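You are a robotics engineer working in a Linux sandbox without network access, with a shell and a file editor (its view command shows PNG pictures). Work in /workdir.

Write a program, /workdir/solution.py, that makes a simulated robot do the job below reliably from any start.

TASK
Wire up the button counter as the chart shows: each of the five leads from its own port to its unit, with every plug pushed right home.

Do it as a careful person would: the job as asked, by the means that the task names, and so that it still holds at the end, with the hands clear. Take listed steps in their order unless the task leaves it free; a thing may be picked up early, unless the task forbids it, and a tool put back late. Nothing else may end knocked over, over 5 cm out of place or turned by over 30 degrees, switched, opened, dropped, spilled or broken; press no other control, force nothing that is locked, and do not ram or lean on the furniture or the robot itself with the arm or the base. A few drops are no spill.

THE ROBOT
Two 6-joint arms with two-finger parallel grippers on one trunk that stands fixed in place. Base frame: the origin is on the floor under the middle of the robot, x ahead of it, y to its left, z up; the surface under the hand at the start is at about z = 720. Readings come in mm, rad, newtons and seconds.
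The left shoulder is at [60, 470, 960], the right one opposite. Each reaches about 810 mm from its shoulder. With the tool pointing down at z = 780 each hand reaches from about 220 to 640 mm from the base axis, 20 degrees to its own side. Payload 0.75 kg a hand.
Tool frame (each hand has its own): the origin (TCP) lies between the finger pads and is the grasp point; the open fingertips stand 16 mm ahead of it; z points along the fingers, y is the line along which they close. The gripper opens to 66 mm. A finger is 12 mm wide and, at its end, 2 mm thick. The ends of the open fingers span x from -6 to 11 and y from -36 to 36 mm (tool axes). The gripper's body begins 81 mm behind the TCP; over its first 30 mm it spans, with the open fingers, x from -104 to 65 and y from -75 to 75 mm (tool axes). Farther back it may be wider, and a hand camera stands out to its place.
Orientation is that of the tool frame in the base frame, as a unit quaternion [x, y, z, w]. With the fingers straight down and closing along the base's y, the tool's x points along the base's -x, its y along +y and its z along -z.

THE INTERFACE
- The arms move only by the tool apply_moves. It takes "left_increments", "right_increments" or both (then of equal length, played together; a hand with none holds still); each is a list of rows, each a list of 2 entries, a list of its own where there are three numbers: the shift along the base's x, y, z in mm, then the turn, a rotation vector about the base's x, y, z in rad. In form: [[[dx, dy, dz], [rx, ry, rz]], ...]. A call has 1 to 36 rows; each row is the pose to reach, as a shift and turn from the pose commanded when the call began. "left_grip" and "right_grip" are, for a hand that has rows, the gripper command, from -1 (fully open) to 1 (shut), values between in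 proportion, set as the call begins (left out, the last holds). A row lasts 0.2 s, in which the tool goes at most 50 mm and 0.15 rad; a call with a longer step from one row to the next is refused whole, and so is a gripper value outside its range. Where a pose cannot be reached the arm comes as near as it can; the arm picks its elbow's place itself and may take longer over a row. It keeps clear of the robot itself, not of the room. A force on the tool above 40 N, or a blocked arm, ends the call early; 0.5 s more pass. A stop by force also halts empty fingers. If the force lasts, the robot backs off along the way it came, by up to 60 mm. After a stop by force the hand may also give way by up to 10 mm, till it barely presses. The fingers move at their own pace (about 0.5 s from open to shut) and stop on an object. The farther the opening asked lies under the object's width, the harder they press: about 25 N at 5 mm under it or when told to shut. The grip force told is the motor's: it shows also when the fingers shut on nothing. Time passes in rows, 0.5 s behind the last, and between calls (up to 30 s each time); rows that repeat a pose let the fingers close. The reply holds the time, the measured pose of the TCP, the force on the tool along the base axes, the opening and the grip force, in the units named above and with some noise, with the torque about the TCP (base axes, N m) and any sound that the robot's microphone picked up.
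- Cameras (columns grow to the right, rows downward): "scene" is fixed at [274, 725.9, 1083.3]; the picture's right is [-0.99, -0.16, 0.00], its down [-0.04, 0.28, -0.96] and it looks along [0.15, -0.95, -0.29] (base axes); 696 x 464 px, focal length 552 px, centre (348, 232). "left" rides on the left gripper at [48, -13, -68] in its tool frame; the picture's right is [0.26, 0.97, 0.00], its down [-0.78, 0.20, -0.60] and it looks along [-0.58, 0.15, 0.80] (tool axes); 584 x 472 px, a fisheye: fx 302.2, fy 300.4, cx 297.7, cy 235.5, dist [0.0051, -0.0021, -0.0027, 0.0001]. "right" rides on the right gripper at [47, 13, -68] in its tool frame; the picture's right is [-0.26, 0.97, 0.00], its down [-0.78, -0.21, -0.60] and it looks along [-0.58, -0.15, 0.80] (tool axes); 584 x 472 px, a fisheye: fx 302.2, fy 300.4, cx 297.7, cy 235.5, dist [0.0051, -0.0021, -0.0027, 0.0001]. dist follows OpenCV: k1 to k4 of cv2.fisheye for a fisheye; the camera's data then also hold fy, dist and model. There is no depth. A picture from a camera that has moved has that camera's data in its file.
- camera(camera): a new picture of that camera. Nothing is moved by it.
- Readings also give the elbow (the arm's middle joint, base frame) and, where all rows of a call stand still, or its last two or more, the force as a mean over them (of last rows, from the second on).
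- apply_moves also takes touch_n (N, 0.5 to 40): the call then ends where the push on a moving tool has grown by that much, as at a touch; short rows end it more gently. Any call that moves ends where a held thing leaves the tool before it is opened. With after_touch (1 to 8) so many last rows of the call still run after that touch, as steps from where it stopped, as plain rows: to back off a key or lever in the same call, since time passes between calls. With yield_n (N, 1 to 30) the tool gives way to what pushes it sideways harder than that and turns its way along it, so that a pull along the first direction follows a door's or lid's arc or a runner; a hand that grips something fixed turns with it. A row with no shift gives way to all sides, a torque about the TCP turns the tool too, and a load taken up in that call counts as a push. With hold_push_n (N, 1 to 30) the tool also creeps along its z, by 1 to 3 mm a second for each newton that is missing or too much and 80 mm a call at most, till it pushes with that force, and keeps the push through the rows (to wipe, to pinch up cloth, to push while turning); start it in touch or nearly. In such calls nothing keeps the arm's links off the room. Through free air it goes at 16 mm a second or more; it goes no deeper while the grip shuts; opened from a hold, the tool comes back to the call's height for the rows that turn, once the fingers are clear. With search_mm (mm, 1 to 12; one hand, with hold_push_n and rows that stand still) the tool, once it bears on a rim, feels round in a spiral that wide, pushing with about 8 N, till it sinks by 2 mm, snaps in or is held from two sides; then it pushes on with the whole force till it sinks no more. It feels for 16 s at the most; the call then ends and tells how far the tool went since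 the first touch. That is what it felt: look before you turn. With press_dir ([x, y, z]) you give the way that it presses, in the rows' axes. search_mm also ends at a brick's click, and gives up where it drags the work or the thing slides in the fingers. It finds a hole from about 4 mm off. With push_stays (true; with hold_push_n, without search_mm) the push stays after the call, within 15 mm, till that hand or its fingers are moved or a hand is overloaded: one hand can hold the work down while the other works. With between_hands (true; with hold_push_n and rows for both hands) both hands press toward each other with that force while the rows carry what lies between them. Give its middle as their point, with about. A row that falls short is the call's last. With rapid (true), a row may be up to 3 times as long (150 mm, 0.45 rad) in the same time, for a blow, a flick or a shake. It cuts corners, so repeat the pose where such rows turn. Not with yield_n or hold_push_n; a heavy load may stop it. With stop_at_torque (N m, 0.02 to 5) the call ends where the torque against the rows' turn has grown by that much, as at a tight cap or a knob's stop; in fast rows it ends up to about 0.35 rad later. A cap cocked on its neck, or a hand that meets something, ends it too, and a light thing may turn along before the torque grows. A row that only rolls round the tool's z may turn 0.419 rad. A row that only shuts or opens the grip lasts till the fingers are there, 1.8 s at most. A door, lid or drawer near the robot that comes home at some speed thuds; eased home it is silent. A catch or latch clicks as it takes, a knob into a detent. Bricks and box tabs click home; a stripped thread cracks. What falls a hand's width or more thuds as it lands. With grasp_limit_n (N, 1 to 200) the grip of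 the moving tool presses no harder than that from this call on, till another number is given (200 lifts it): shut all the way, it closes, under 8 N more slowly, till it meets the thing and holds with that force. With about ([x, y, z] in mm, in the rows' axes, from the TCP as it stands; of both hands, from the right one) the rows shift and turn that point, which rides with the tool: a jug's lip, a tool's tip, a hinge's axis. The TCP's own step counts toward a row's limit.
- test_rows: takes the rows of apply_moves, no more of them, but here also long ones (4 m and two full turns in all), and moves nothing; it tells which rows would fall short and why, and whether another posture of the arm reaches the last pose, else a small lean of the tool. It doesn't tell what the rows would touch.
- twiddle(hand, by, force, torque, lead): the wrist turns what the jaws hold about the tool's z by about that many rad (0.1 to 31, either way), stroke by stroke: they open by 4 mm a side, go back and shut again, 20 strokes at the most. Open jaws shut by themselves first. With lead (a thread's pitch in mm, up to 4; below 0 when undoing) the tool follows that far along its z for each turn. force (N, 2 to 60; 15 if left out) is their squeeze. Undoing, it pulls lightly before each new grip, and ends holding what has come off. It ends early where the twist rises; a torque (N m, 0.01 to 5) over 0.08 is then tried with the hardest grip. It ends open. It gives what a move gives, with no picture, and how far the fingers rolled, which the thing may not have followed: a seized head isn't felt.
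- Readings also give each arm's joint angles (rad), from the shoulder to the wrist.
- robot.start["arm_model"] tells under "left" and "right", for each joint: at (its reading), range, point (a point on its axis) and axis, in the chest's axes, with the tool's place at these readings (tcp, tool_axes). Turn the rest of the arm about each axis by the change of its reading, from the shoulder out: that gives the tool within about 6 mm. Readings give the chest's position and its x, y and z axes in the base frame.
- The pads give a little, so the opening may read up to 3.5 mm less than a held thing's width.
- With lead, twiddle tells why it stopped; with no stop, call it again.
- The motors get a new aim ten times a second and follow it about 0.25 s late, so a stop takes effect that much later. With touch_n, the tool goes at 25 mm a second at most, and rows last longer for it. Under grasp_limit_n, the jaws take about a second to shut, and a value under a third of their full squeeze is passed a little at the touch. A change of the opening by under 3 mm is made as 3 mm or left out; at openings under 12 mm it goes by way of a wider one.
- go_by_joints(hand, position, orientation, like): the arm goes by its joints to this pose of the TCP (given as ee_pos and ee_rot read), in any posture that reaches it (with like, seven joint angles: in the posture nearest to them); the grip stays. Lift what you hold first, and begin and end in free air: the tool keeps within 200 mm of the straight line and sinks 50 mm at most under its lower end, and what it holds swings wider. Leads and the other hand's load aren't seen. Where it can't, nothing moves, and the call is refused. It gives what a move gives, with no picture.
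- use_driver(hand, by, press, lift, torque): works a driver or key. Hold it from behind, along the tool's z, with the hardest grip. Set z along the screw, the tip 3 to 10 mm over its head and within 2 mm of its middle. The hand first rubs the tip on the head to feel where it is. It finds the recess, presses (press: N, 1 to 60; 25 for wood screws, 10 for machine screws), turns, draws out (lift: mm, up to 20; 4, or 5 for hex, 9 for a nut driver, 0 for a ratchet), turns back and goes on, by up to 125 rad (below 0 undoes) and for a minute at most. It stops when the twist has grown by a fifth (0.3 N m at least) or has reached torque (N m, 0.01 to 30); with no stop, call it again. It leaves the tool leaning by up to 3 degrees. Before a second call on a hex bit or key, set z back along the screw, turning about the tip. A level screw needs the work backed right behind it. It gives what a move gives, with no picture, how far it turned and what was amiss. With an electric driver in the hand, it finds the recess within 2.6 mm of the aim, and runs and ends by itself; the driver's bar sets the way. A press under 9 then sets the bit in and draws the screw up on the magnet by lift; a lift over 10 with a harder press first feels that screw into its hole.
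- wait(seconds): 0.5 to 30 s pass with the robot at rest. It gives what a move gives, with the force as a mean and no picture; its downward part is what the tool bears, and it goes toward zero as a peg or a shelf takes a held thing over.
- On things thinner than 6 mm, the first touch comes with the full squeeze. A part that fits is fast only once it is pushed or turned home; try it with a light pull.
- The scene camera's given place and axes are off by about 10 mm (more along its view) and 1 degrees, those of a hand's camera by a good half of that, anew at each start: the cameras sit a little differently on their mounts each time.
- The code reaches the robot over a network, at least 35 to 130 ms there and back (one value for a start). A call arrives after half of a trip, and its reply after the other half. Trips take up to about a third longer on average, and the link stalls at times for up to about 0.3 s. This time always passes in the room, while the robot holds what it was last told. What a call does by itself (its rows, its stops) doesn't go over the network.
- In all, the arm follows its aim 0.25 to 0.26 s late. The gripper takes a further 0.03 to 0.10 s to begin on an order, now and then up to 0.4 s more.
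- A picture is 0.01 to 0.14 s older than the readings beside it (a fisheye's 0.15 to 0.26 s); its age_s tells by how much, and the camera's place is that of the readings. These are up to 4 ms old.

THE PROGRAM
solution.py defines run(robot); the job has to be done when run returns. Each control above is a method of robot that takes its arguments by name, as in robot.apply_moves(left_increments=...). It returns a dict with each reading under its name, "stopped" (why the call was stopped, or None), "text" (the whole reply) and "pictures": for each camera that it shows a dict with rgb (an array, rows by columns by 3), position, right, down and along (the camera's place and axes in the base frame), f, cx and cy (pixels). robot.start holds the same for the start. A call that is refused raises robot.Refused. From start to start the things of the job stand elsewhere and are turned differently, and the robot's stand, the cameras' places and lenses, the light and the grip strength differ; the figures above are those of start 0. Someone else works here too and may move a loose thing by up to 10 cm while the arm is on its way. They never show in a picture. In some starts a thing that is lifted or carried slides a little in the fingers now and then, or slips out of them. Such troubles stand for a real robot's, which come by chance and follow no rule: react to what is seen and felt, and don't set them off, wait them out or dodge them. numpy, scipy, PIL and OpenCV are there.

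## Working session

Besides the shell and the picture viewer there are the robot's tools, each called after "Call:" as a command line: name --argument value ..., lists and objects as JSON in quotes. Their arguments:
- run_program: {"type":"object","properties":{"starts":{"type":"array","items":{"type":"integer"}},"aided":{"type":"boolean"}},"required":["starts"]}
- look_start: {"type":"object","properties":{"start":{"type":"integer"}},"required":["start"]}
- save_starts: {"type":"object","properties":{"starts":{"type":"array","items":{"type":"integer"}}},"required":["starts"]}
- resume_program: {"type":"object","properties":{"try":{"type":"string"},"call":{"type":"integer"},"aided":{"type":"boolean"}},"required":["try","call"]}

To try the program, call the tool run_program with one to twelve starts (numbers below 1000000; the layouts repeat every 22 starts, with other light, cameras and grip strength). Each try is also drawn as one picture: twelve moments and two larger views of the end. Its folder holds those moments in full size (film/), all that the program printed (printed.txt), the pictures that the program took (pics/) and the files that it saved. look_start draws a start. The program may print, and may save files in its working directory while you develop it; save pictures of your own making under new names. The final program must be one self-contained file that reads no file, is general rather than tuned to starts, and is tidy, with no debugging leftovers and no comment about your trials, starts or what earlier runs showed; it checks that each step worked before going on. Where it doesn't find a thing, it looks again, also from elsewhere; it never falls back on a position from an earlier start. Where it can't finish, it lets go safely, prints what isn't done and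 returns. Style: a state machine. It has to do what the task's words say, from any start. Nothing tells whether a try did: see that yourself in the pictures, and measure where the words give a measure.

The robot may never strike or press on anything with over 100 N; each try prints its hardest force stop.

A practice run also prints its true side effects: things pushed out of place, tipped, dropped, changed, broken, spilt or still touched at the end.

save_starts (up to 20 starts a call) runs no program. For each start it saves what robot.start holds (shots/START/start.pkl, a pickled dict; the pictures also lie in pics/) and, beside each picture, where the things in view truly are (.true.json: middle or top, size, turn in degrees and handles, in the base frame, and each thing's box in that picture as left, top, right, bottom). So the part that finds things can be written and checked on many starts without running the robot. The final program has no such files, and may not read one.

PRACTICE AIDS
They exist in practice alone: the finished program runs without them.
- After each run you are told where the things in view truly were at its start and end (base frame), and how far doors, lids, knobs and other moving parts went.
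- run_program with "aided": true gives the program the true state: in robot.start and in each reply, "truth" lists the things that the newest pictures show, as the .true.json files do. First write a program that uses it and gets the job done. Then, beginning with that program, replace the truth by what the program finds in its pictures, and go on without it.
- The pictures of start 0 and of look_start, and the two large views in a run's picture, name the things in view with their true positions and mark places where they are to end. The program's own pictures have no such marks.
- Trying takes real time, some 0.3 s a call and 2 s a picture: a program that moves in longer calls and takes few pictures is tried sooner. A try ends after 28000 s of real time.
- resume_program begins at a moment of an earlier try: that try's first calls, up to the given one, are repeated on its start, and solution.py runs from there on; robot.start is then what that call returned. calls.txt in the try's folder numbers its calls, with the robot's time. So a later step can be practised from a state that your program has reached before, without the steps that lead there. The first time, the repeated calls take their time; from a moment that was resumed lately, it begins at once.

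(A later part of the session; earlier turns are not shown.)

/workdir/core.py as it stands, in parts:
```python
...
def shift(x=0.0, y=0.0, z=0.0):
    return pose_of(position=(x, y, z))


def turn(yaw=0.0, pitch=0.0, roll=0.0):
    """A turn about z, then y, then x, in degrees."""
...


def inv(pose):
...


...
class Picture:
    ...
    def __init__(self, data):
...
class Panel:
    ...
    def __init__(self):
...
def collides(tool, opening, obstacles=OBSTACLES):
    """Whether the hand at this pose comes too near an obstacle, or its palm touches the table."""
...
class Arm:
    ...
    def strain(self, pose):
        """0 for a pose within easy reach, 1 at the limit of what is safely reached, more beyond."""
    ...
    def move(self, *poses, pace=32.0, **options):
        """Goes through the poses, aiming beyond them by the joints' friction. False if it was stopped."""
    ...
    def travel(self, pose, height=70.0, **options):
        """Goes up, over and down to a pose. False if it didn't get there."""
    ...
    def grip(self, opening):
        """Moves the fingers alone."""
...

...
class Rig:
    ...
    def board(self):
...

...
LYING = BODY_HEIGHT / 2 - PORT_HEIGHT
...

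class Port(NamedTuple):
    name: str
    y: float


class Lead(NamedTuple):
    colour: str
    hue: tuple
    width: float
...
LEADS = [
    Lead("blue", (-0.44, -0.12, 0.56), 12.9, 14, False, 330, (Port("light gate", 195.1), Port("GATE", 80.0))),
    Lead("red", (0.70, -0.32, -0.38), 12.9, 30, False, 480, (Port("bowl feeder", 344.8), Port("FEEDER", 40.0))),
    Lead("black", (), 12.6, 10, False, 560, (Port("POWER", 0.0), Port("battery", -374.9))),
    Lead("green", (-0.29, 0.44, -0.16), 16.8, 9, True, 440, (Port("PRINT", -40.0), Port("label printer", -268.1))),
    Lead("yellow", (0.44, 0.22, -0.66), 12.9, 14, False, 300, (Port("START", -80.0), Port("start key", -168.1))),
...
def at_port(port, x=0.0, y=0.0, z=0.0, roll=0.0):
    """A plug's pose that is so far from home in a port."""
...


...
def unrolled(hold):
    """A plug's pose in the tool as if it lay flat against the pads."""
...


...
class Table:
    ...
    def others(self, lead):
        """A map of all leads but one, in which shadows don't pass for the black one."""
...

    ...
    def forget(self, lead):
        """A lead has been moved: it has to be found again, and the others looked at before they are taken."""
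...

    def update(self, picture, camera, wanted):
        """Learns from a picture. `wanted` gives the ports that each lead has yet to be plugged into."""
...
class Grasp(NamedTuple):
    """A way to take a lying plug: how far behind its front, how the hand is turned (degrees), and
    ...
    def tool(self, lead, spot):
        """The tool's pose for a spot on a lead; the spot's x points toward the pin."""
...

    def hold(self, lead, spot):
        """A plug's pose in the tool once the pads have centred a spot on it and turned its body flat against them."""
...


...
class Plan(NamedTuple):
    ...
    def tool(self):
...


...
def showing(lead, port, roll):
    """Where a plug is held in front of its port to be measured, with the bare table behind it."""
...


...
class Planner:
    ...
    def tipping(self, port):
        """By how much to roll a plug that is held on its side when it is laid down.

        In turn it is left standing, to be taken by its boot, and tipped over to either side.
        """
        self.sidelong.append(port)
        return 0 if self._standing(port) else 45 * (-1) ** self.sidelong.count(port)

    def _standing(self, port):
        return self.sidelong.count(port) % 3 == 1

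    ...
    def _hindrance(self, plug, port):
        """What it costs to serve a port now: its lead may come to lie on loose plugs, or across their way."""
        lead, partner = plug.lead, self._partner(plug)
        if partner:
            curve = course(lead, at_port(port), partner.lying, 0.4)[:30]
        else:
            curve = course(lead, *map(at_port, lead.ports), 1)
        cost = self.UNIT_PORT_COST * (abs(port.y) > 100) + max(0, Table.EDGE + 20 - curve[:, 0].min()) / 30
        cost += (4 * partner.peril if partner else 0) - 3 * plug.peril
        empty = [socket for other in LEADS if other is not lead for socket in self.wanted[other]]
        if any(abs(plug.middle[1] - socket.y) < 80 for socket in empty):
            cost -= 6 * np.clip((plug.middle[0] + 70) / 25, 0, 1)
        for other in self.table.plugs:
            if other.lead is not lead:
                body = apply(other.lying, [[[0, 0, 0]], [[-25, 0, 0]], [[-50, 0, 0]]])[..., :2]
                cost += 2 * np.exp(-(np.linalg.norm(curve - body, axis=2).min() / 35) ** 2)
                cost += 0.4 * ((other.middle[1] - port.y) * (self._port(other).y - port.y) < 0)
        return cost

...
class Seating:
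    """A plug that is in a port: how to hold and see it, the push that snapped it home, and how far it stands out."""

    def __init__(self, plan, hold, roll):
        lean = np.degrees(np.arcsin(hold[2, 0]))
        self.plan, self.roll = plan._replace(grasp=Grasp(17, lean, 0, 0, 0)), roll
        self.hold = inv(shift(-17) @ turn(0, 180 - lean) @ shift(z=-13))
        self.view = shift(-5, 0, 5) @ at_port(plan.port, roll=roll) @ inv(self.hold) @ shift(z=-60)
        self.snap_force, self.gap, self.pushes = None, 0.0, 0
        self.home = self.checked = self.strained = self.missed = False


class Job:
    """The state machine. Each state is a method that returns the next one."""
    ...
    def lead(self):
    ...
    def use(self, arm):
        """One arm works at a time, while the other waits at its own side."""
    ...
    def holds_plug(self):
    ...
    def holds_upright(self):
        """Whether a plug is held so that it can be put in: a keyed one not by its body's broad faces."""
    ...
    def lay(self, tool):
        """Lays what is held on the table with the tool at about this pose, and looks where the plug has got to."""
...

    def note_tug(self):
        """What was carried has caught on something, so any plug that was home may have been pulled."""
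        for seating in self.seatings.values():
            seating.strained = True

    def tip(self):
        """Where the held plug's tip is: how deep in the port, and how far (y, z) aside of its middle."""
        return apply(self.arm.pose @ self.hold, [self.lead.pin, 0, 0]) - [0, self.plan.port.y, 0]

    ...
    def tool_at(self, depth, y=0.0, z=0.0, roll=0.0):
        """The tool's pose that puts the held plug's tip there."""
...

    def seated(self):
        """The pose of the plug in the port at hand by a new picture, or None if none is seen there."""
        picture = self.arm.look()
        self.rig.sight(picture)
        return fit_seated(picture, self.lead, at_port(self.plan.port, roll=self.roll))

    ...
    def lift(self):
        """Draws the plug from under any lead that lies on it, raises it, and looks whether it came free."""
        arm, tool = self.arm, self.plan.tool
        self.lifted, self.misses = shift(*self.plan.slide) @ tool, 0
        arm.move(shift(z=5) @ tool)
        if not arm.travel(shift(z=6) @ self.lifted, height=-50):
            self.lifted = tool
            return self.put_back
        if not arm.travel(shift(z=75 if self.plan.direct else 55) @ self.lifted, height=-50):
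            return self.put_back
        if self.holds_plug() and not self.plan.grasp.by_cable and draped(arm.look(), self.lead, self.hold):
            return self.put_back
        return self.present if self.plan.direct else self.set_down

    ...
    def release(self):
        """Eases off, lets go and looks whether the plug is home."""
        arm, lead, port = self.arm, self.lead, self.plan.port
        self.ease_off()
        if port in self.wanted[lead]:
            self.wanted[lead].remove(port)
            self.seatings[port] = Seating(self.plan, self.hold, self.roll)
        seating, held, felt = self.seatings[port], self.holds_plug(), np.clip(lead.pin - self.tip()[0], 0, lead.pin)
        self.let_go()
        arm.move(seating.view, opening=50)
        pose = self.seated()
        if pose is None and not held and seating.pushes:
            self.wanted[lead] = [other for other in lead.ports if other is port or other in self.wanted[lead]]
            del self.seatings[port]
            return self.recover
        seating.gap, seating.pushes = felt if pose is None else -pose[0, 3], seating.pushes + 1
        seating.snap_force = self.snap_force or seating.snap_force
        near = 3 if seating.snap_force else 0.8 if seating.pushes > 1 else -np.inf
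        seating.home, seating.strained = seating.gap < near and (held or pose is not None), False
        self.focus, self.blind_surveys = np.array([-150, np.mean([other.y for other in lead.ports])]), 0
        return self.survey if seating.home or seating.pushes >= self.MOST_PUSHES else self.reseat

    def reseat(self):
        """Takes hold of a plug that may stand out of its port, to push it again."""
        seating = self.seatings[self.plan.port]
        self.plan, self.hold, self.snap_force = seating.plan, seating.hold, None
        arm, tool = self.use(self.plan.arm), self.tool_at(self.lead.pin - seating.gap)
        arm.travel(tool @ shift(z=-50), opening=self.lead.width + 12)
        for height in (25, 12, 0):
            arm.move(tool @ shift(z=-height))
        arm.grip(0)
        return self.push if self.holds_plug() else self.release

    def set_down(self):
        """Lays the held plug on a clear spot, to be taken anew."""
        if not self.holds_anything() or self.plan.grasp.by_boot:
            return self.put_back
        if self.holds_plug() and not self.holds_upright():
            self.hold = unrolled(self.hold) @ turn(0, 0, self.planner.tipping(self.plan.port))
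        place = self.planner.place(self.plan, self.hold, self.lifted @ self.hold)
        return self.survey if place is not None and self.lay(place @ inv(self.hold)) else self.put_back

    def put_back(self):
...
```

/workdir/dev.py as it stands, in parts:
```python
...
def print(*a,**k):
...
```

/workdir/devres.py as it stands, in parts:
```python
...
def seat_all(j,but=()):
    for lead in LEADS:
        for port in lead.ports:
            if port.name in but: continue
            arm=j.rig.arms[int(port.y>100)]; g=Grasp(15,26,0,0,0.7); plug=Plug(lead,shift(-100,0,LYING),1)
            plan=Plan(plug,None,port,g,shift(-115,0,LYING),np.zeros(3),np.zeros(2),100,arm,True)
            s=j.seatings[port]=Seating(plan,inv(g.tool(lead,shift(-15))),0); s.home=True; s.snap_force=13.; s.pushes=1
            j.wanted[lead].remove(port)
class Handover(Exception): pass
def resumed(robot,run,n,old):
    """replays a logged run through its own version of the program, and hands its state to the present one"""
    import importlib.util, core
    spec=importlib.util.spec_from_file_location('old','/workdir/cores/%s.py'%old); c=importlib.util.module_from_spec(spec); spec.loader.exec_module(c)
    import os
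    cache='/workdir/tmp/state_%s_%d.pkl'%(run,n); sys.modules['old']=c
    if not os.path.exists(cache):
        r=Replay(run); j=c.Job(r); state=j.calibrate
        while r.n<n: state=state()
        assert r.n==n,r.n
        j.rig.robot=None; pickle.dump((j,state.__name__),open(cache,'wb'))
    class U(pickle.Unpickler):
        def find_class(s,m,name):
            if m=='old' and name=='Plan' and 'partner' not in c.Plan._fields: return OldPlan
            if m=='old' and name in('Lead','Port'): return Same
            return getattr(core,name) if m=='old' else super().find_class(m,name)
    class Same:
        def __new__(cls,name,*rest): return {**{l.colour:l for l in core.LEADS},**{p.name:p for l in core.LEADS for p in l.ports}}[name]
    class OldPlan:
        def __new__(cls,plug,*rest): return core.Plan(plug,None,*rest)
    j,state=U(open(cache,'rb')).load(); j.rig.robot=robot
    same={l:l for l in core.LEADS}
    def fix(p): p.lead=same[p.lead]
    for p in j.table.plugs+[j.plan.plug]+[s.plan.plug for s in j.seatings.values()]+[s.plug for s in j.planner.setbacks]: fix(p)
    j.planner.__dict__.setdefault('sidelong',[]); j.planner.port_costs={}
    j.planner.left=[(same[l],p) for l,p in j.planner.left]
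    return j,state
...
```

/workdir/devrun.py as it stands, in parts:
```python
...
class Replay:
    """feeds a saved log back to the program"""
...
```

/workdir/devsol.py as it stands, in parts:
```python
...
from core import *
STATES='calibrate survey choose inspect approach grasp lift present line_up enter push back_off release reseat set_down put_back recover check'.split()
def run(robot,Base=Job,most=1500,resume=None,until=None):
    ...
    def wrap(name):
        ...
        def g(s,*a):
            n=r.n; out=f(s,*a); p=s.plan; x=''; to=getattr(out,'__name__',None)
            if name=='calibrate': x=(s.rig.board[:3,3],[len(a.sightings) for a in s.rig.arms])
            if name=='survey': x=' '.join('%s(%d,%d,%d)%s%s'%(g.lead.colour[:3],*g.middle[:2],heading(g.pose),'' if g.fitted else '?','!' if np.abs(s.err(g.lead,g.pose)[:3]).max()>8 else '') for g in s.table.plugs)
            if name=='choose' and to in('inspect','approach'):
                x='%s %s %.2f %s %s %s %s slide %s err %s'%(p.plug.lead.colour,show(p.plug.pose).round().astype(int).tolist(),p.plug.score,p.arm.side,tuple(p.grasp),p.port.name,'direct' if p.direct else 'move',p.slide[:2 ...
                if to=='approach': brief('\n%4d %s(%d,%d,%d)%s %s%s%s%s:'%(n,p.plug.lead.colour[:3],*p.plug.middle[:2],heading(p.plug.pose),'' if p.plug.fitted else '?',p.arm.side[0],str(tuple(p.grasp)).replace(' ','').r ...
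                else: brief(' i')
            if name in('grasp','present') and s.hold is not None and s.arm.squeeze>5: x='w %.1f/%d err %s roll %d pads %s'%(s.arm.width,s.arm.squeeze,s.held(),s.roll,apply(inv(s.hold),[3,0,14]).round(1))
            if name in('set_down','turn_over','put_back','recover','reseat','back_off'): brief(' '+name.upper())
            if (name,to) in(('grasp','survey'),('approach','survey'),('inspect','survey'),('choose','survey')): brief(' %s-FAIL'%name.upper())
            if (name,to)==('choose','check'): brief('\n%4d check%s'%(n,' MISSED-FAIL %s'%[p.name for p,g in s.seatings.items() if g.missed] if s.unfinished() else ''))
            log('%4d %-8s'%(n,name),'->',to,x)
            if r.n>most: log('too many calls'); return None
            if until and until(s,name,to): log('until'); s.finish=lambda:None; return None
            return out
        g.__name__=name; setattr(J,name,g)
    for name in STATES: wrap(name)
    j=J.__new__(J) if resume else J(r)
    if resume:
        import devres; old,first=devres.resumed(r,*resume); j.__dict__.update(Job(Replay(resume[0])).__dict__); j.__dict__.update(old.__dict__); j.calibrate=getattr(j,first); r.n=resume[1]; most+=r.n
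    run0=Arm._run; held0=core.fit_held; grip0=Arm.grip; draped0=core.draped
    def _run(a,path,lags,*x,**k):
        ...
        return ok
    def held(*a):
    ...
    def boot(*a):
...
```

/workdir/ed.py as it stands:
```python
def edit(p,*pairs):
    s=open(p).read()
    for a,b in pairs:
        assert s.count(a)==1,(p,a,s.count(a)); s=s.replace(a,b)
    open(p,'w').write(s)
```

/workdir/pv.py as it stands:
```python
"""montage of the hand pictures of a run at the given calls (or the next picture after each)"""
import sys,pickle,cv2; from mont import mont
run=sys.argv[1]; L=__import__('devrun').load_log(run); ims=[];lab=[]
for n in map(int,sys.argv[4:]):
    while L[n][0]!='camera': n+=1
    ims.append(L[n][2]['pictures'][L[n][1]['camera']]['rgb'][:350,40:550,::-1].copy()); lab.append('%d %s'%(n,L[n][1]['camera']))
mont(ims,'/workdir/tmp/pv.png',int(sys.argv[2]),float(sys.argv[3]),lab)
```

```bash
cd /workdir && cat runs/066_start293/brief.txt
```

```text
 231 gre(-192,14,-139) r(11,18,10,0,0.7)>PRINT: w10.8 SET_DOWN i
 253 gre(-178,-309,-99) r(15,11)>label p: w15.8 h.83 4:2 7:4 8:5 10:5 13:9* 13:10 gap-0.5/0.2 i
 291 bla(-149,176,93) r(20,34)>POWER: w11.8 h.37 4:4 7:7 10:11* 10:11 gap-0.0/-0.3 i
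 323 blu(-93,362,65) l(15,26)>light g: w11.8 h.76 4:2 7:4 8:9 10:11 10:12 10:13* 10:14 gap1.5/-0.3 i
 359 red(-131,336,92) l(15,18)>bowl fe: w12.1 h.74 4:4 7:9 10:17 10:21 10:25 10:29* 10:30 gap0.3/-0.3 i
 397 bla(-101,-451,-91) r(15,11)>battery: w11.8 h.67 4:3 7:5 10:7 10:9 10:11* 10:11 gap-0.5/-0.3 i
 431 red(-135,-126,-89)? r(74,4,0,0,-0.3)s110 move: w2.8 <445 blocked> SET_DOWN PUT_BACK
 453 check MISSED-FAIL ['POWER'] gapNone/105.7 w0.0 RESEAT gapNone/105.7 RECOVER i
 471 red(-141,-15,-94) r(15,18)>FEEDER: w11.8 h.76 4:3 7:6 10:14 10:20 10:22 10:23 10:25 10:27 10:30 10:32* 10:33 gap-0.2/-0.3 i
 525 bla(-165,114,55) r(15,18)>POWER: w12.1 h.61 4:2 7:4 8:9 10:11* 10:11 gap-0.2/-0.3 i
 565 gre(-159,-210,-125) r(15,4,0,0,5.2) move: w10.8 SET_DOWN
 585 gre(-218,-245,40) r(15,4,10,0,0.7) move: w10.8 SET_DOWN i
 606 gre(-197,-258,-121) r(15,18)>PRINT: w10.8 SET_DOWN
 625 gre(-176,-265,-109) r(15,18)>PRINT: w10.8 SET_DOWN
 644 gre(-100,-17,9) r(15,18)>PRINT: w10.8 SET_DOWN i
 666 gre(-74,-62,-9) r(15,18)>PRINT: w10.8 SET_DOWN
 685 gre(-102,-65,-1) r(15,18)>PRINT: w10.8 SET_DOWN i
 707 gre(-91,-147,-37) r(15,18)>PRINT: w10.8 SET_DOWN
 726 gre(-222,22,53) r(15,11)>PRINT: w10.8 SET_DOWN
 745 gre(-197,40,57) r(15,11)>PRINT: w10.8 SET_DOWN
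 764 gre(-221,61,61) r(15,18)>PRINT: w10.8 SET_DOWN i
 785 gre(-115,-58,0) r(15,18)>PRINT: w10.8 SET_DOWN
 804 gre(-200,68,63) r(15,18)>PRINT: w10.8 SET_DOWN i
 826 gre(-84,-134,-29) r(15,18)>PRINT: w10.8
END calls 841 cpu 83 wall 1192 missing ['PRINT']
```

```bash
cd /workdir && cat > tboot4.py <<'E'
from devres import *; from exp import show
j,_=resumed(None,'053_start359',294,'core_053'); lead=LEADS[3]; P=j.planner
print(j.rig.arms[0].linkage.range.round(2).tolist(), j.rig.board[:3,3])
for db in ((0,0),(-50,0),(0,50),(0,-50),(-50,50),(-50,-50)):
  off=j.rig.board_offset.copy(); j.rig.board_offset=off+[*db,0,0]
  print('board',j.rig.board[:3,3].round())
  for port in lead.ports:
    out=[]
    for arm in j.rig.arms:
      for flip in (0,180):
        for roll in (-32,32):
          ok=[]
          for lean in range(-40,41,10):
            g=Grasp(42,lean,roll,flip,-2); h=g.hold(lead,inv(g.tool(lead,np.eye(4))))
            best=[]
            for r in (0,180):
              t=at_port(port,roll=r)@inv(h); t2=showing(lead,port,r)@inv(h)
              if t[2,2]>0: continue
              s=arm.strain(t); c=collides(t,lead.width)
              if s<1.3: ok.append('%d:%.1f/%.1f%s'%(lean,s,arm.strain(t2),'C' if c else ''))
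          if ok: out.append('   %s %s f%d r%d: %s'%(port.name[:5],arm.side[0],flip,roll,' '.join(ok)))
    if port.name=='PRINT' or db==(0,0): print('\n'.join(out))
  j.rig.board_offset=off
E
python3 tboot4.py
```

```text
[[-3.05, 3.05], [-1.82, 1.22], [0.03, 3.11], [-3.05, 3.05], [-1.83, 2.2], [-3.05, 3.05]] [541.41 -99.41 766.77]
board [541. -99. 767.]
   PRINT r f0 r-32: -20:0.9/0.0C -10:0.5/0.0C 0:0.2/0.5C 10:0.5/1.0C 20:1.1/1.7C
   label r f0 r-32: -30:1.1/0.0C -20:0.7/0.0C -10:0.4/0.0C 0:0.1/0.0C 10:0.0/0.0 20:0.3/0.4 30:0.8/0.9
   label r f0 r32: -10:1.1/0.0C 0:0.7/0.0C 10:0.4/0.0C 20:0.2/0.0C 30:0.1/0.0 40:0.4/0.1
   label r f180 r-32: -40:0.4/0.2 -30:0.1/0.0 -20:0.2/0.0C -10:0.4/0.0C 0:0.7/0.0C 10:1.1/0.0C
   label r f180 r32: -30:0.8/0.9 -20:0.3/0.4C -10:0.0/0.0C 0:0.1/0.0C 10:0.4/0.0C 20:0.7/0.0C 30:1.1/0.0C
board [491. -99. 767.]
   PRINT r f0 r-32: -30:0.9/0.0C -20:0.5/0.0C -10:0.2/0.2C 0:0.3/0.7C 10:0.8/1.3C
   PRINT r f0 r32: 40:1.0/inf
   PRINT r f180 r-32: -40:1.0/inf
   PRINT l f0 r32: 10:1.1/1.2 20:1.3/2.7
board [541. -49. 767.]
   PRINT r f0 r-32: -20:1.1/0.0C -10:0.7/0.1C 0:0.4/0.6C 10:0.6/1.1C 20:1.2/1.8C
   PRINT l f0 r32: 10:1.1/1.1 20:0.9/2.2
board [ 541. -149.  767.]
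   PRINT r f0 r-32: -30:1.3/0.1C -20:0.8/0.0C -10:0.4/0.0C 0:0.1/0.3C 10:0.4/0.8C 20:1.0/1.5C
   PRINT r f0 r32: 30:1.1/0.4 40:0.9/0.2
   PRINT r f180 r-32: -40:0.9/0.2 -30:1.1/0.3
board [491. -49. 767.]
   PRINT r f0 r-32: -30:1.1/0.0C -20:0.6/0.0C -10:0.3/0.3C 0:0.4/0.8C 10:0.9/1.5C
   PRINT l f0 r32: 0:0.9/0.8C 10:0.7/1.6
board [ 491. -149.  767.]
   PRINT r f0 r-32: -40:1.2/0.1C -30:0.7/0.0C -20:0.4/0.0C -10:0.1/0.1C 0:0.2/0.5C 10:0.7/1.1C 20:1.3/1.7C
   PRINT r f0 r32: 20:1.1/0.3 30:0.8/0.2 40:0.6/inf
   PRINT r f180 r-32: -40:0.6/inf -30:0.8/inf -20:1.1/0.3C
```

```bash
cd /workdir && for s in 337 359 381; do echo == $s; grep -v "^ i$" runs/053_start$s/brief.txt | cut -c1-130 | head -14; done; python3 pv.py 053_start359 3 0.8 33 36 39
```

```text
== 337
  39 yel(-30,-304,-83) r(15,18,15,0,0.7)>start k: w12.0 SET_DOWN i
  64 yel(-72,54,77) r(15,26)>START: w12.0 h.83 4:3 7:9 10:14* 10:14 gap0.7/-0.3 i
 103 gre(-39,157,83) r(15,34,-15,0,0.7) move: w16.5 SET_DOWN i i
 134 bla(-148,173,94) r(15,34,-10,0,0.7)>POWER: w12.0 h.54 4:3 7:4 8:6 10:8 13:10* 13:10 gap0.6/0.7 i i
 169 blu(-96,347,88) l(15,26)>light g: w12.0 h.85 4:2 7:4 8:8 10:11 10:14* 10:14 gap0.9/-0.3 i
 208 blu(-96,-54,-52) r(15,26)>GATE: w12.0 h.85 4:5 10:10 10:13 10:15* 10:16 gap-0.8/-0.3 i
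 243 red(-130,341,93) l(15,18)>bowl fe: w12.0 h.93 4:4 7:10 10:17 10:20 10:22 10:23 10:25 10:27 10:28* 10:30 gap0.2/-0.3 i
 287 gre(-180,130,94) r(15,26)>PRINT: w16.0 h.93 4:2 7:3 8:4 11:5 10:6 13:10* 13:10 gap0.6/0.2 i
 330 yel(-169,-314,-74) r(15,18)>start k: w12.0 h.87 4:4 7:7 10:11 10:14* 10:15 gap-0.1/-0.3 i
 370 gre(-126,-372,-126) r(15,11)>label p: w16.0 h.91 4:2 7:4 8:5 10:6 10:9* 10:9 gap-0.4/0.2 i
 412 bla(-107,-409,-95) r(15,11)>battery: w12.0 h.67 4:3 7:6 10:10* 10:10 gap0.3/-0.3 i
 442 red(-164,-116,-109) r(20,4,0,0,5.2)s52 move: w12.0 <455 blocked> PUT_BACK
 463 red(-145,-64,-99) r(15,4,0,0,5.2) move: w12.0 DRAPED475 PUT_BACK
 483 red(-146,-70,-96) r(15,11,0,0,5.2) move: w12.2 PUT_BACK
== 359
 i i
  37 yel(-30,-304,-83) r(15,18,15,0,0.7)>start k: w12.0 h.80 4:4 7:6 10:10 10:12 10:14 10:15* 10:16 gap0.1/-0.3 i i
  72 red(-138,-185,-92) r(15,18)>FEEDER: w11.8 h.85 4:5 10:15 10:21 10:27 10:31* 10:31 gap-0.2/-0.3 i
 111 gre(-42,159,81) l(15,4,-15,0,0.7) move: w16.8 SET_DOWN
 137 check MISSED-FAIL ['start key'] gap-0.0/-0.3
 139 gre(-200,160,103) r(15,26)>PRINT: w15.8 h.93 4:3 7:4 8:5 10:8 10:10* 10:10 gap-0.9/0.2 i
 171 yel(-67,75,78) r(15,18,-15,0,0.7)>START: w11.8 SET_DOWN i
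 192 yel(-189,57,105) r(15,18)>START: w12.0 h.83 4:3 7:4 8:3 11:3 14:4 10:4 13:4 16:4 16:4 16:4 BACK_OFF h.76 4:3 7:4 8:11 10:12 1
 244 bla(-105,-430,-86) r(15,11)>battery: w12.0 h.72 4:2 7:4 8:6 10:8 13:10* 13:11 gap0.1/0.7 i
 283 gre(-136,-355,-92) r(15,11)>label p: w10.7 SET_DOWN i
 305 blu(-97,349,88) l(15,26)>light g: w11.8 h.76 4:2 7:5 10:9 10:12 10:13 10:15* 10:15 gap0.2/-0.3
 344 check MISSED-FAIL ['start key'] gap0.3/-0.3 i
 349 blu(-113,-27,-59) r(20,26)>GATE: w11.8 h.76 4:3 7:6 10:10 10:12 10:15* 10:15 gap-0.0/-0.3 i
 391 red(-146,295,79) l(15,18)>bowl fe: w10.7 h.78 4:4 7:9 10:16 10:21 10:27* 10:28 gap0.5/-0.3 i
== 381
  35 yel(-31,-304,-83) r(15,18,15,0,0.7)>start k: w11.9 h.74 4:4 7:9 10:15* 10:16 gap0.1/-0.3 i
  66 gre(-38,158,83) l(11,4,-15,0,0.7) move: w15.8 SET_DOWN i
  94 yel(-70,73,80) r(15,26,-10,0,0.7)>START: w11.9 h.74 4:3 7:7 10:10 10:11 13:15* 13:16 gap-0.0/-0.3 i i
 132 blu(-103,-19,-91) r(11,18,10,0,0.7)>GATE: w11.9 h.87 4:2 7:6 10:11 10:15* 10:16 gap-0.2/-0.3 i
 174 gre(-185,137,101) r(15,26)>PRINT: w15.8 h.89 4:2 7:3 8:4 11:5 10:5 13:7 13:8* 13:9 gap1.6/0.2 i
 208 red(-141,-185,-81) r(15,26)>FEEDER: w11.9 h.83 4:2 7:6 10:14 10:20 10:23 10:27 10:30* 10:32 gap0.9/-0.3 i
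 250 gre(-125,-364,-122) r(15,11)>label p: w15.8 h.91 4:1 7:2 8:3 11:5 10:5 13:7 13:9* 13:9 gap0.3/0.2 i
 285 bla(-103,-430,-86) r(15,11)>battery: w11.9 h.72 4:2 7:4 8:6 10:7 13:10* 13:10 gap-0.2/-0.3 i
 318 blu(-93,360,67) l(15,26)>light g: w11.9 h.80 4:4 7:8 10:13 10:16* 10:16 gap0.6/-0.3 i
 358 red(-153,356,110) l(15,18)>bowl fe: w10.9 h.83 4:4 7:9 10:16 10:20 10:24 10:29 10:31* 10:32 gap-0.1/-0.3 i
 392 bla(-148,167,92) r(20,34)>POWER: w11.9 h.57 SET_DOWN i
 418 bla(-175,117,59) r(26,18) move: w10.9 SET_DOWN i
 440 bla(-178,114,72) r(50,18,0,0,-0.3) move: w2.0 SET_DOWN i
 465 bla(-187,122,88) r(15,26)>POWER: w10.9 h.67 4:3 7:4 8:7 10:8 13:9 16:12* 16:12 gap-0.3/0.7
```

Call:
look_start --start 359

```text
time: 0.0
left_ee_pos: [342.0, 87.4, 968.2]
left_ee_rot: [0.002, 1.0, 0.01, -0.007]
left_force: [0.2, 0.4, 0.0]
left_torque: [-0.01, -0.03, -0.01]
left_grip_width: 65.9
left_grasp_force: 0.1
left_joint angles: [0.935, 0.443, 0.0, 1.253, 0.0, 1.468, 0.932]
left_elbow: [167.9, 323.0, 1205.0]
right_ee_pos: [391.6, -279.0, 1024.4]
right_ee_rot: [0.0, 1.0, -0.006, -0.009]
right_force: [0.2, 0.5, -0.5]
right_torque: [0.0, 0.04, -0.03]
right_grip_width: 65.9
right_grasp_force: 0.0
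right_joint angles: [0.524, 0.098, 0.0, 1.567, -0.002, 1.497, 0.522]
right_elbow: [136.8, -426.0, 1252.9]
chest position: [0.0, 0.1, 960.1]
chest axes: [[1.0, -0.0002, 0.0], [0.0002, 1.0, 0.0], [0.0, 0.0, 1.0]]
pictures: runs/067_start359/pics/000_scene.png, runs/067_start359/pics/000_right.png, runs/067_start359/pics/000_left.png
```

```bash
cd /workdir && python3 - <<'E'
from ed import edit
edit('src/d_plugs.py',('''class Port(NamedTuple):
    name: str
    y: float
''','''class Port(NamedTuple):
    name: str
    y: float

    @property
    def on_unit(self):
        return abs(self.y) > 100
'''))
edit('src/e_plan.py',('self.UNIT_PORT_COST * (abs(port.y) > 100)','self.UNIT_PORT_COST * port.on_unit'),
('''        In turn it is left standing, to be taken by its boot, and tipped over to either side.
''','''        It is tipped over to either side in turn. One that goes to a unit, where the hand
        has room to tilt, is left standing every third time, to be taken by its boot.
'''),
('return self.sidelong.count(port) % 3 == 1','return port.on_unit and self.sidelong.count(port) % 3 == 1'))
edit('src/f_job.py',
('''    def __init__(self, plan, hold, roll):
        lean = np.degrees(np.arcsin(hold[2, 0]))
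''','''    def __init__(self, plan, lean, roll):
'''),
('Seating(self.plan, self.hold, self.roll)','Seating(self.plan, np.degrees(np.arcsin(self.hold[2, 0])), self.roll)'),
('''        for seating in self.seatings.values():
            seating.checked = False
        self.table.forget(lead)
        self.stirred = True
        return self.lift
''','''        self.note_stir()
        return self.lift
'''),
('''    def note_tug(self):''','''    def note_stir(self):
        """The lead at hand is being moved, and with it perhaps others."""
        for seating in self.seatings.values():
            seating.checked = False
        self.table.forget(self.lead)
        self.stirred, self.misses = True, 0

    def note_tug(self):'''),
('self.lifted, self.misses = shift(*self.plan.slide) @ tool, 0','self.lifted = shift(*self.plan.slide) @ tool'),
('''    def seated(self):''','''    def regrip(self, seating):
        """Takes hold of a plug that is in its port."""
        self.plan, self.hold, self.roll, self.snap_force = seating.plan, seating.hold, seating.roll, None
        arm, tool = self.use(self.plan.arm), self.tool_at(self.lead.pin - seating.gap)
        arm.travel(tool @ shift(z=-50), opening=self.lead.width + 12)
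        for height in (25, 12, 0):
            arm.move(tool @ shift(z=-height))
        arm.grip(0)
        return self.holds_plug()

    def seated(self):'''),
('''        seating = self.seatings[self.plan.port]
        self.plan, self.hold, self.snap_force = seating.plan, seating.hold, None
        arm, tool = self.use(self.plan.arm), self.tool_at(self.lead.pin - seating.gap)
        arm.travel(tool @ shift(z=-50), opening=self.lead.width + 12)
        for height in (25, 12, 0):
            arm.move(tool @ shift(z=-height))
        arm.grip(0)
        return self.push if self.holds_plug() else self.release
''','''        return self.push if self.regrip(self.seatings[self.plan.port]) else self.release

    def swap_ends(self):
        """A keyed plug that won't lie flat can go only into its unit, so the one there is moved to the counter."""
        lead, (counter_port, unit_port) = self.lead, self.lead.ports
        if self.regrip(Seating(self.seatings[unit_port].plan, 18, 0)):
            self.arm.move(shift(-60) @ self.arm.pose, pace=10)
        if self.tip()[0] > -5 or not self.holds_plug():
            return self.release
        del self.seatings[unit_port]
        self.wanted[lead], self.plan = list(lead.ports), self.plan._replace(port=counter_port)
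        self.lifted = at_port(unit_port, -130, 0, LYING) @ inv(self.hold)
        self.note_stir()
        return self.present
'''),
('''        if self.holds_plug() and not self.holds_upright():
            self.hold = unrolled(self.hold) @ turn(0, 0, self.planner.tipping(self.plan.port))
        place = self.planner.place(self.plan, self.hold, self.lifted @ self.hold)
        return self.survey if place is not None and self.lay(place @ inv(self.hold)) else self.put_back
''','''        port, stubborn = self.plan.port, False
        if self.holds_plug() and not self.holds_upright():
            stubborn = port in self.planner.sidelong and not port.on_unit
            self.hold = unrolled(self.hold) @ turn(0, 0, self.planner.tipping(port))
        place = self.planner.place(self.plan, self.hold, self.lifted @ self.hold)
        if place is None or not self.lay(place @ inv(self.hold)):
            return self.put_back
        return self.swap_ends if stubborn and self.wanted[self.lead] == [port] else self.survey
'''))
edit('devsol.py',("release reseat set_down","release reseat swap_ends set_down"),("'recover','reseat','back_off'","'recover','reseat','back_off','swap_ends'"))
edit('devres.py',("Seating(plan,inv(g.tool(lead,shift(-15))),0)","Seating(plan,26,0)"))
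E
./build.sh; awk 'length>120' core.py; grep -n "set_down\|lift " runs/066_start293/log.txt | tail -30 | head -12
```

```text
217: 632 lift     -> set_down 
218: 636 set_down -> survey 
223: 647 grasp    -> lift w 10.8/26 err [  0.    0.1  -4.  -87.8  -4. ] roll 0 pads [-15.7   0.    1.2]
224: 652 lift     -> set_down 
225: 656 set_down -> survey 
232: 669 grasp    -> lift w 10.8/26 err [  3.   -0.2  -3.  -86.1  -3. ] roll 0 pads [-16.4   0.    0.9]
233: 673 lift     -> set_down 
234: 677 set_down -> survey 
239: 688 grasp    -> lift w 10.8/26 err [  2.2   0.2  -4.  -90.   -4. ] roll 0 pads [-18.9   0.   -1.9]
240: 693 lift     -> set_down 
241: 697 set_down -> survey 
248: 710 grasp    -> lift w 10.8/25 err [  2.   -0.7  -4.  -83.   -4. ] roll 0 pads [-17.9   0.    0.2]
```

```bash
cd /workdir && cat devrun.py | head -50
```

```text
"""logging proxy for experiments"""
import pickle, numpy as np, builtins, time, traceback
np.set_printoptions(precision=2,suppress=True,linewidth=220)
def log(*a,**k):
    with open('log.txt','a') as f: builtins.print(*a,file=f,**k)
class Proxy:
    def __init__(s,r): s.r=r; s.start=r.start; s.Refused=r.Refused; s.n=0; s.truth={}; s.out=open('log.pkl','wb'); pickle.dump(('start',{},r.start),s.out); s.last=r.start; s.note(r.start)
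    def note(s,rep):
        if rep.get('truth'): s.truth=rep['truth']
    def __getattr__(s,name):
        f=getattr(s.r,name)
        def call(**k):
            s.n+=1; rep=f(**k); s.note(rep); pickle.dump((name,k,rep),s.out)
            if name!='camera': s.last=rep
            return rep
        return call
    def extra(s): return [x for x in s.last['text'].split('\n') if not x.startswith(('left','right','chest','time'))]
    def save(s): s.out.close()
def load_log(run):
    L=[]
    with open(f'/workdir/runs/{run}/log.pkl','rb') as f:
        try:
            while True: L.append(pickle.load(f))
        except EOFError: pass
    return L[0] if isinstance(L[0],list) else L
class Replay:
    """feeds a saved log back to the program"""
    class Refused(Exception): pass
    def __init__(s,run): s.L=load_log(run); s.start=s.L[0][2]; s.n=0
    def __getattr__(s,name):
        def call(**k):
            s.n+=1; assert s.L[s.n][0]==name,(s.n,name,s.L[s.n][0]); return s.L[s.n][2]
        return call
```

```bash
cd /workdir && python3 - <<'E'
from ed import edit
edit('devres.py',
('def resumed(robot,run,n,old):','def resumed(robot,run,n,old,parent=None,into=None):'),
('''    import os
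    cache='/workdir/tmp/state_%s_%d.pkl'%(run,n); sys.modules['old']=c
    if not os.path.exists(cache):
        r=Replay(run); j=c.Job(r); state=j.calibrate
        while r.n<n: state=state()
        assert r.n==n,r.n
''','''    import os
    core=into or core
    cache='/workdir/tmp/state_%s_%d.pkl'%(run,n); sys.modules['old']=c
    if not os.path.exists(cache):
        r=Replay(run); off=0
        if parent:
            j0,first=resumed(r,*parent,into=c); j=c.Job(Replay(parent[0])); j.__dict__.update(j0.__dict__); state=getattr(j,first); off=parent[1]; sys.modules['old']=c
        else: j=c.Job(r); state=j.calibrate
        while r.n+off<n: state=state()
        assert r.n+off==n,r.n
'''))
edit('devsol.py',("Job(Replay(resume[0]))","Job(Replay(resume[3][0] if len(resume)>3 else resume[0]))"))
E
cat > tmp/t.py <<'E'
import sys; sys.path.insert(0,'/workdir')
from devres import *
j,s=resumed(None,'066_start293',636,'core_066',('036_start293',229,'core_036')); print(s,j.planner.sidelong,j.wanted)
E
time python3 tmp/t.py; cp core.py cores/core_068.py; cat > solution.py <<'E'
import sys; sys.path.insert(0,'/workdir')
import devsol
def run(robot): devsol.run(robot, most=400, resume=('066_start293',636,'core_066',('036_start293',229,'core_036')))
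E
```

```text
set_down [Port(name='PRINT', y=-40.0), Port(name='PRINT', y=-40.0), Port(name='PRINT', y=-40.0), Port(name='PRINT', y=-40.0)] {Lead(colour='blue', hue=(-0.44, -0.12, 0.56), width=12.9, pin=14, keyed=False, length=330, ports=(Port(name='light gate', y=195.1), Port(name='GATE', y=80.0)), height=12.0): [], Lead(colour='red', hue=(0.7, -0.32, -0.38), width=12.9, pin=30, keyed=False, length=480, ports=(Port(name='bowl feeder', y=344.8), Port(name='FEEDER', y=40.0)), height=12.0): [], Lead(colour='black', hue=(), width=12.6, pin=10, keyed=False, length=560, ports=(Port(name='POWER', y=0.0), Port(name='battery', y=-374.9)), height=12.0): [], Lead(colour='green', hue=(-0.29, 0.44, -0.16), width=16.8, pin=9, keyed=True, length=440, ports=(Port(name='PRINT', y=-40.0), Port(name='label printer', y=-268.1)), height=12.0): [Port(name='PRINT', y=-40.0)], Lead(colour='yellow', hue=(0.44, 0.22, -0.66), width=12.9, pin=14, keyed=False, length=300, ports=(Port(name='START', y=-80.0), Port(name='start key', y=-168.1)), height=12.0): []}
real	0m47.444s
user	0m47.855s
sys	0m1.466s
```

Call:
resume_program --try "066_start293" --call 636 --aided true

```text
start 293: the program ran to its end; ended at 1527 s after 309 calls; force stops 1, the hardest at 40 N; side effects: none; picture: runs/068_start293/film.png
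truly, at the start (base frame, mm): blue lead middle [447.0, 65.0, 722.0]; blue plug middle [451.0, 251.0, 726.0], turned -1.0 degrees; blue plug middle [443.0, -121.0, 726.0], turned 178.0 degrees; red lead middle [423.0, -22.0, 723.0]; red plug middle [416.0, 252.0, 726.0], turned 3.0 degrees; red plug middle [408.0, -295.0, 726.0], turned 177.0 degrees; black lead middle [427.0, -228.0, 722.0]; black plug middle [398.0, 73.0, 726.0], turned 5.0 degrees; black plug middle [444.0, -530.0, 726.0], turned -176.0 degrees; green lead middle [465.0, -183.0, 723.0]; green plug middle [507.0, 56.0, 726.0], turned -7.0 degrees; green plug middle [423.0, -422.0, 726.0], turned 166.0 degrees; yellow lead middle [501.0, -230.0, 723.0]; yellow plug middle [475.0, -56.0, 727.0], turned 14.0 degrees; yellow plug middle [516.0, -405.0, 726.0], turned -174.0 degrees; new sieve middle [387.0, 390.0, 733.0], turned -90.0 degrees
truly, at the end (base frame, mm): blue lead middle [435.0, 42.0, 744.0]; blue plug middle [533.0, 95.0, 766.0], turned -90.0 degrees; blue plug middle [533.0, -20.0, 766.0], turned -90.0 degrees; red lead middle [417.0, 80.0, 738.0]; red plug middle [541.0, 245.0, 766.0], turned -90.0 degrees; red plug middle [541.0, -60.0, 766.0], turned -90.0 degrees; black lead middle [418.0, -253.0, 742.0]; black plug middle [531.0, -100.0, 766.0], turned -91.0 degrees; black plug middle [531.0, -475.0, 766.0], turned -90.0 degrees; green lead middle [433.0, -254.0, 745.0]; green plug middle [530.0, -368.0, 766.0], turned 90.0 degrees; green plug middle [530.0, -140.0, 766.0], turned -89.0 degrees; yellow lead middle [451.0, -206.0, 741.0]; yellow plug middle [533.0, -180.0, 766.0], turned -90.0 degrees; yellow plug middle [533.0, -268.0, 766.0], turned -90.0 degrees; new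 sieve middle [387.0, 390.0, 733.0], turned -90.0 degrees
All five leads are plugged in.
```

```bash
cd /workdir && cat runs/068_start293/brief.txt; head -16 runs/068_start293/log.txt | cut -c1-170
```

```text
 SET_DOWN w16.1 SWAP_ENDS h.80 4:2 7:2 8:2 11:6 10:6 13:7 16:7 19:8 22:8 25:11 25:11 25:12 25:14* <677 force> 25:16! gap-0.1/0.2
 684 check MISSED-FAIL ['POWER'] gapNone/142.7 w0.0 RESEAT gapNone/142.7 RECOVER i i
 704 gre(-107,-16,-36) r(15,11)>label p: w10.8 SET_DOWN i
 726 bla(-157,104,40) r(15,18)>POWER: w11.8 h.59 4:2 7:3 8:7 10:10* 10:11 gap-0.4/-0.3 i
 760 gre(-79,-17,-42) r(42,-25,-32,180,-2)>label p: w6.5 b.77 3:2 6:3 8:3 BACK_OFF b.79 3:2 6:3 8:4 11:4 gap5.9/5.2 w16.1 RESEAT 10:6 13:6 16:10* 16:11 gap1.0/0.2
 832 check gap4.5/4.7 w12.1 RESEAT 10:10 10:12* 10:12 gap0.0/-0.3
 847 check gap1.0/0.2 w16.1 RESEAT 16:10 19:11 19:12 gap0.3/0.2
 862 check gap0.6/-0.3 w12.1 RESEAT 10:14 13:15 13:15 gapNone/-0.3
 877 check gap-0.1/-0.3 w12.1 RESEAT 10:16 13:16 13:16 gap-0.1/-0.3
 892 check gap0.2/0.2 gap0.1/-0.3 gap0.0/-0.3 gap0.0/-0.3 w12.1 RESEAT 13:16 16:17 16:17 gap-0.2/-0.3
 913 check gap1.3/-0.3 w11.8 RESEAT 10:13 13:13 13:13 gap1.7/-0.3
 929 check gap0.5/-0.3 w12.1 RESEAT 10:31 13:31 13:31 gap-0.1/-0.3
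 944 check
END calls 945 cpu 22 wall 511 missing []
 636 set_down -> swap_ends 
      shut 16.1 25.6
 642 swap_ends -> present 
      held share 0.80 moved [-2.  -0.9  0.1  0.5  0.2  0. ]
 648 present  -> line_up w 16.1/26 err [ 2.1 -1.1 -2.   0.3 -0.4] roll 0 pads [-17.5   1.1  -2. ]
 650 line_up  -> enter 
      F 4s [ 2.2 -3.4  1.3] err [ 1.4 -1.2 -1.3  0.6 -2.2] [-11.8  -5.7   2.3]  
      F 7s [ 2.4 -2.3  0.7] err [ 1.6 -1.1 -1.7  0.6 -2.8] [-15.9  -6.2   5.3]  
      F 8s [ 2.4 -2.1  0.5] err [ 1.6 -1.  -1.9  0.8 -2.8] [-16.9  -6.5   4.2]  
      F 11w [ 5.7 -0.4  0.9] err [ 1.9 -0.4 -1.7  1.  -4.2] [-12.4  -2.6  -1.1]  
 663 enter    -> push 
      F 10w [ 6.  -0.4  1.2] err [ 2.2 -0.3 -1.3  0.8 -5.9] [-17.7  -3.4   2.8]  
      F 13w [ 6.9 -0.8  1.2] err [ 2.1 -0.6 -1.3  0.7 -5.9] [-17.2  -2.1   4.4]  
      F 16w [ 7.2 -0.9  1. ] err [ 2.4 -0.8 -1.4  0.9 -4.8] [-18.9  -1.1   1.9]  
      F 19w [ 7.7 -1.   0.9] err [ 1.9 -1.  -1.6  1.1 -5. ] [-21.6  -0.2   0.8]  
      F 22w [ 8.  -1.3  0.9] err [ 2.2 -1.1 -1.6  0.7 -5. ] [-26.8  -1.1   2. ]  
```

```bash
cd /workdir && ls runs/068_start293/film | head -20 && python3 - <<'E'
import cv2,glob
f=sorted(glob.glob('/workdir/runs/068_start293/film/*'))
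im=cv2.imread('/workdir/runs/068_start293/film.png'); print(im.shape)
h=im.shape[0]; cv2.imwrite('/workdir/tmp/end.png',cv2.resize(im[int(h*0.55):],None,fx=0.7,fy=0.7))
E
```

```text
00_391s.png
01_434s.png
02_509s.png
03_566s.png
04_627s.png
05_738s.png
06_820s.png
07_961s.png
08_1065s.png
09_1184s.png
10_1390s.png
11_1527s.png
(1000, 1280, 3)
```

View /workdir/tmp/end.png

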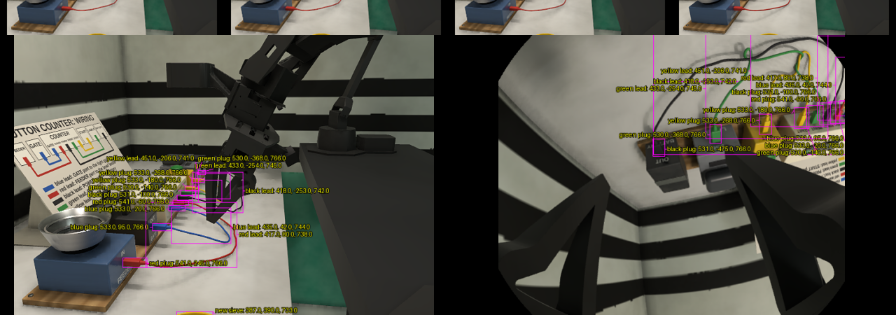

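```bash
cd /workdir && printf "import sys; sys.path.insert(0,'/workdir')\nfrom devsol import run\n" > solution.py && cp core.py cores/core_069.py && cat brief.py
```

```text
"""the unusual lines of each run's brief"""
import sys,re
for d in sys.argv[1:]:
    print('==',d)
    for l in open(d+'/brief.txt').read().split('\n'):
        l=re.sub(r'( i)+','',l); l=re.sub(r'( \d+:-?\d+){4,}( \d+:-?\d+\*)',r' ..\2',l); l=re.sub(r' gap(-?0\.\d|-1\.\d)/(-0.3|0.2|0.7)',' g',l)
        if re.search('SET_|PUT_|BACK|FAIL|RES|REC|<|END|Err|None',l.replace('INSPECT-FAIL','')): print(l.replace('INSPECT-FAIL','IF')[:330])
```

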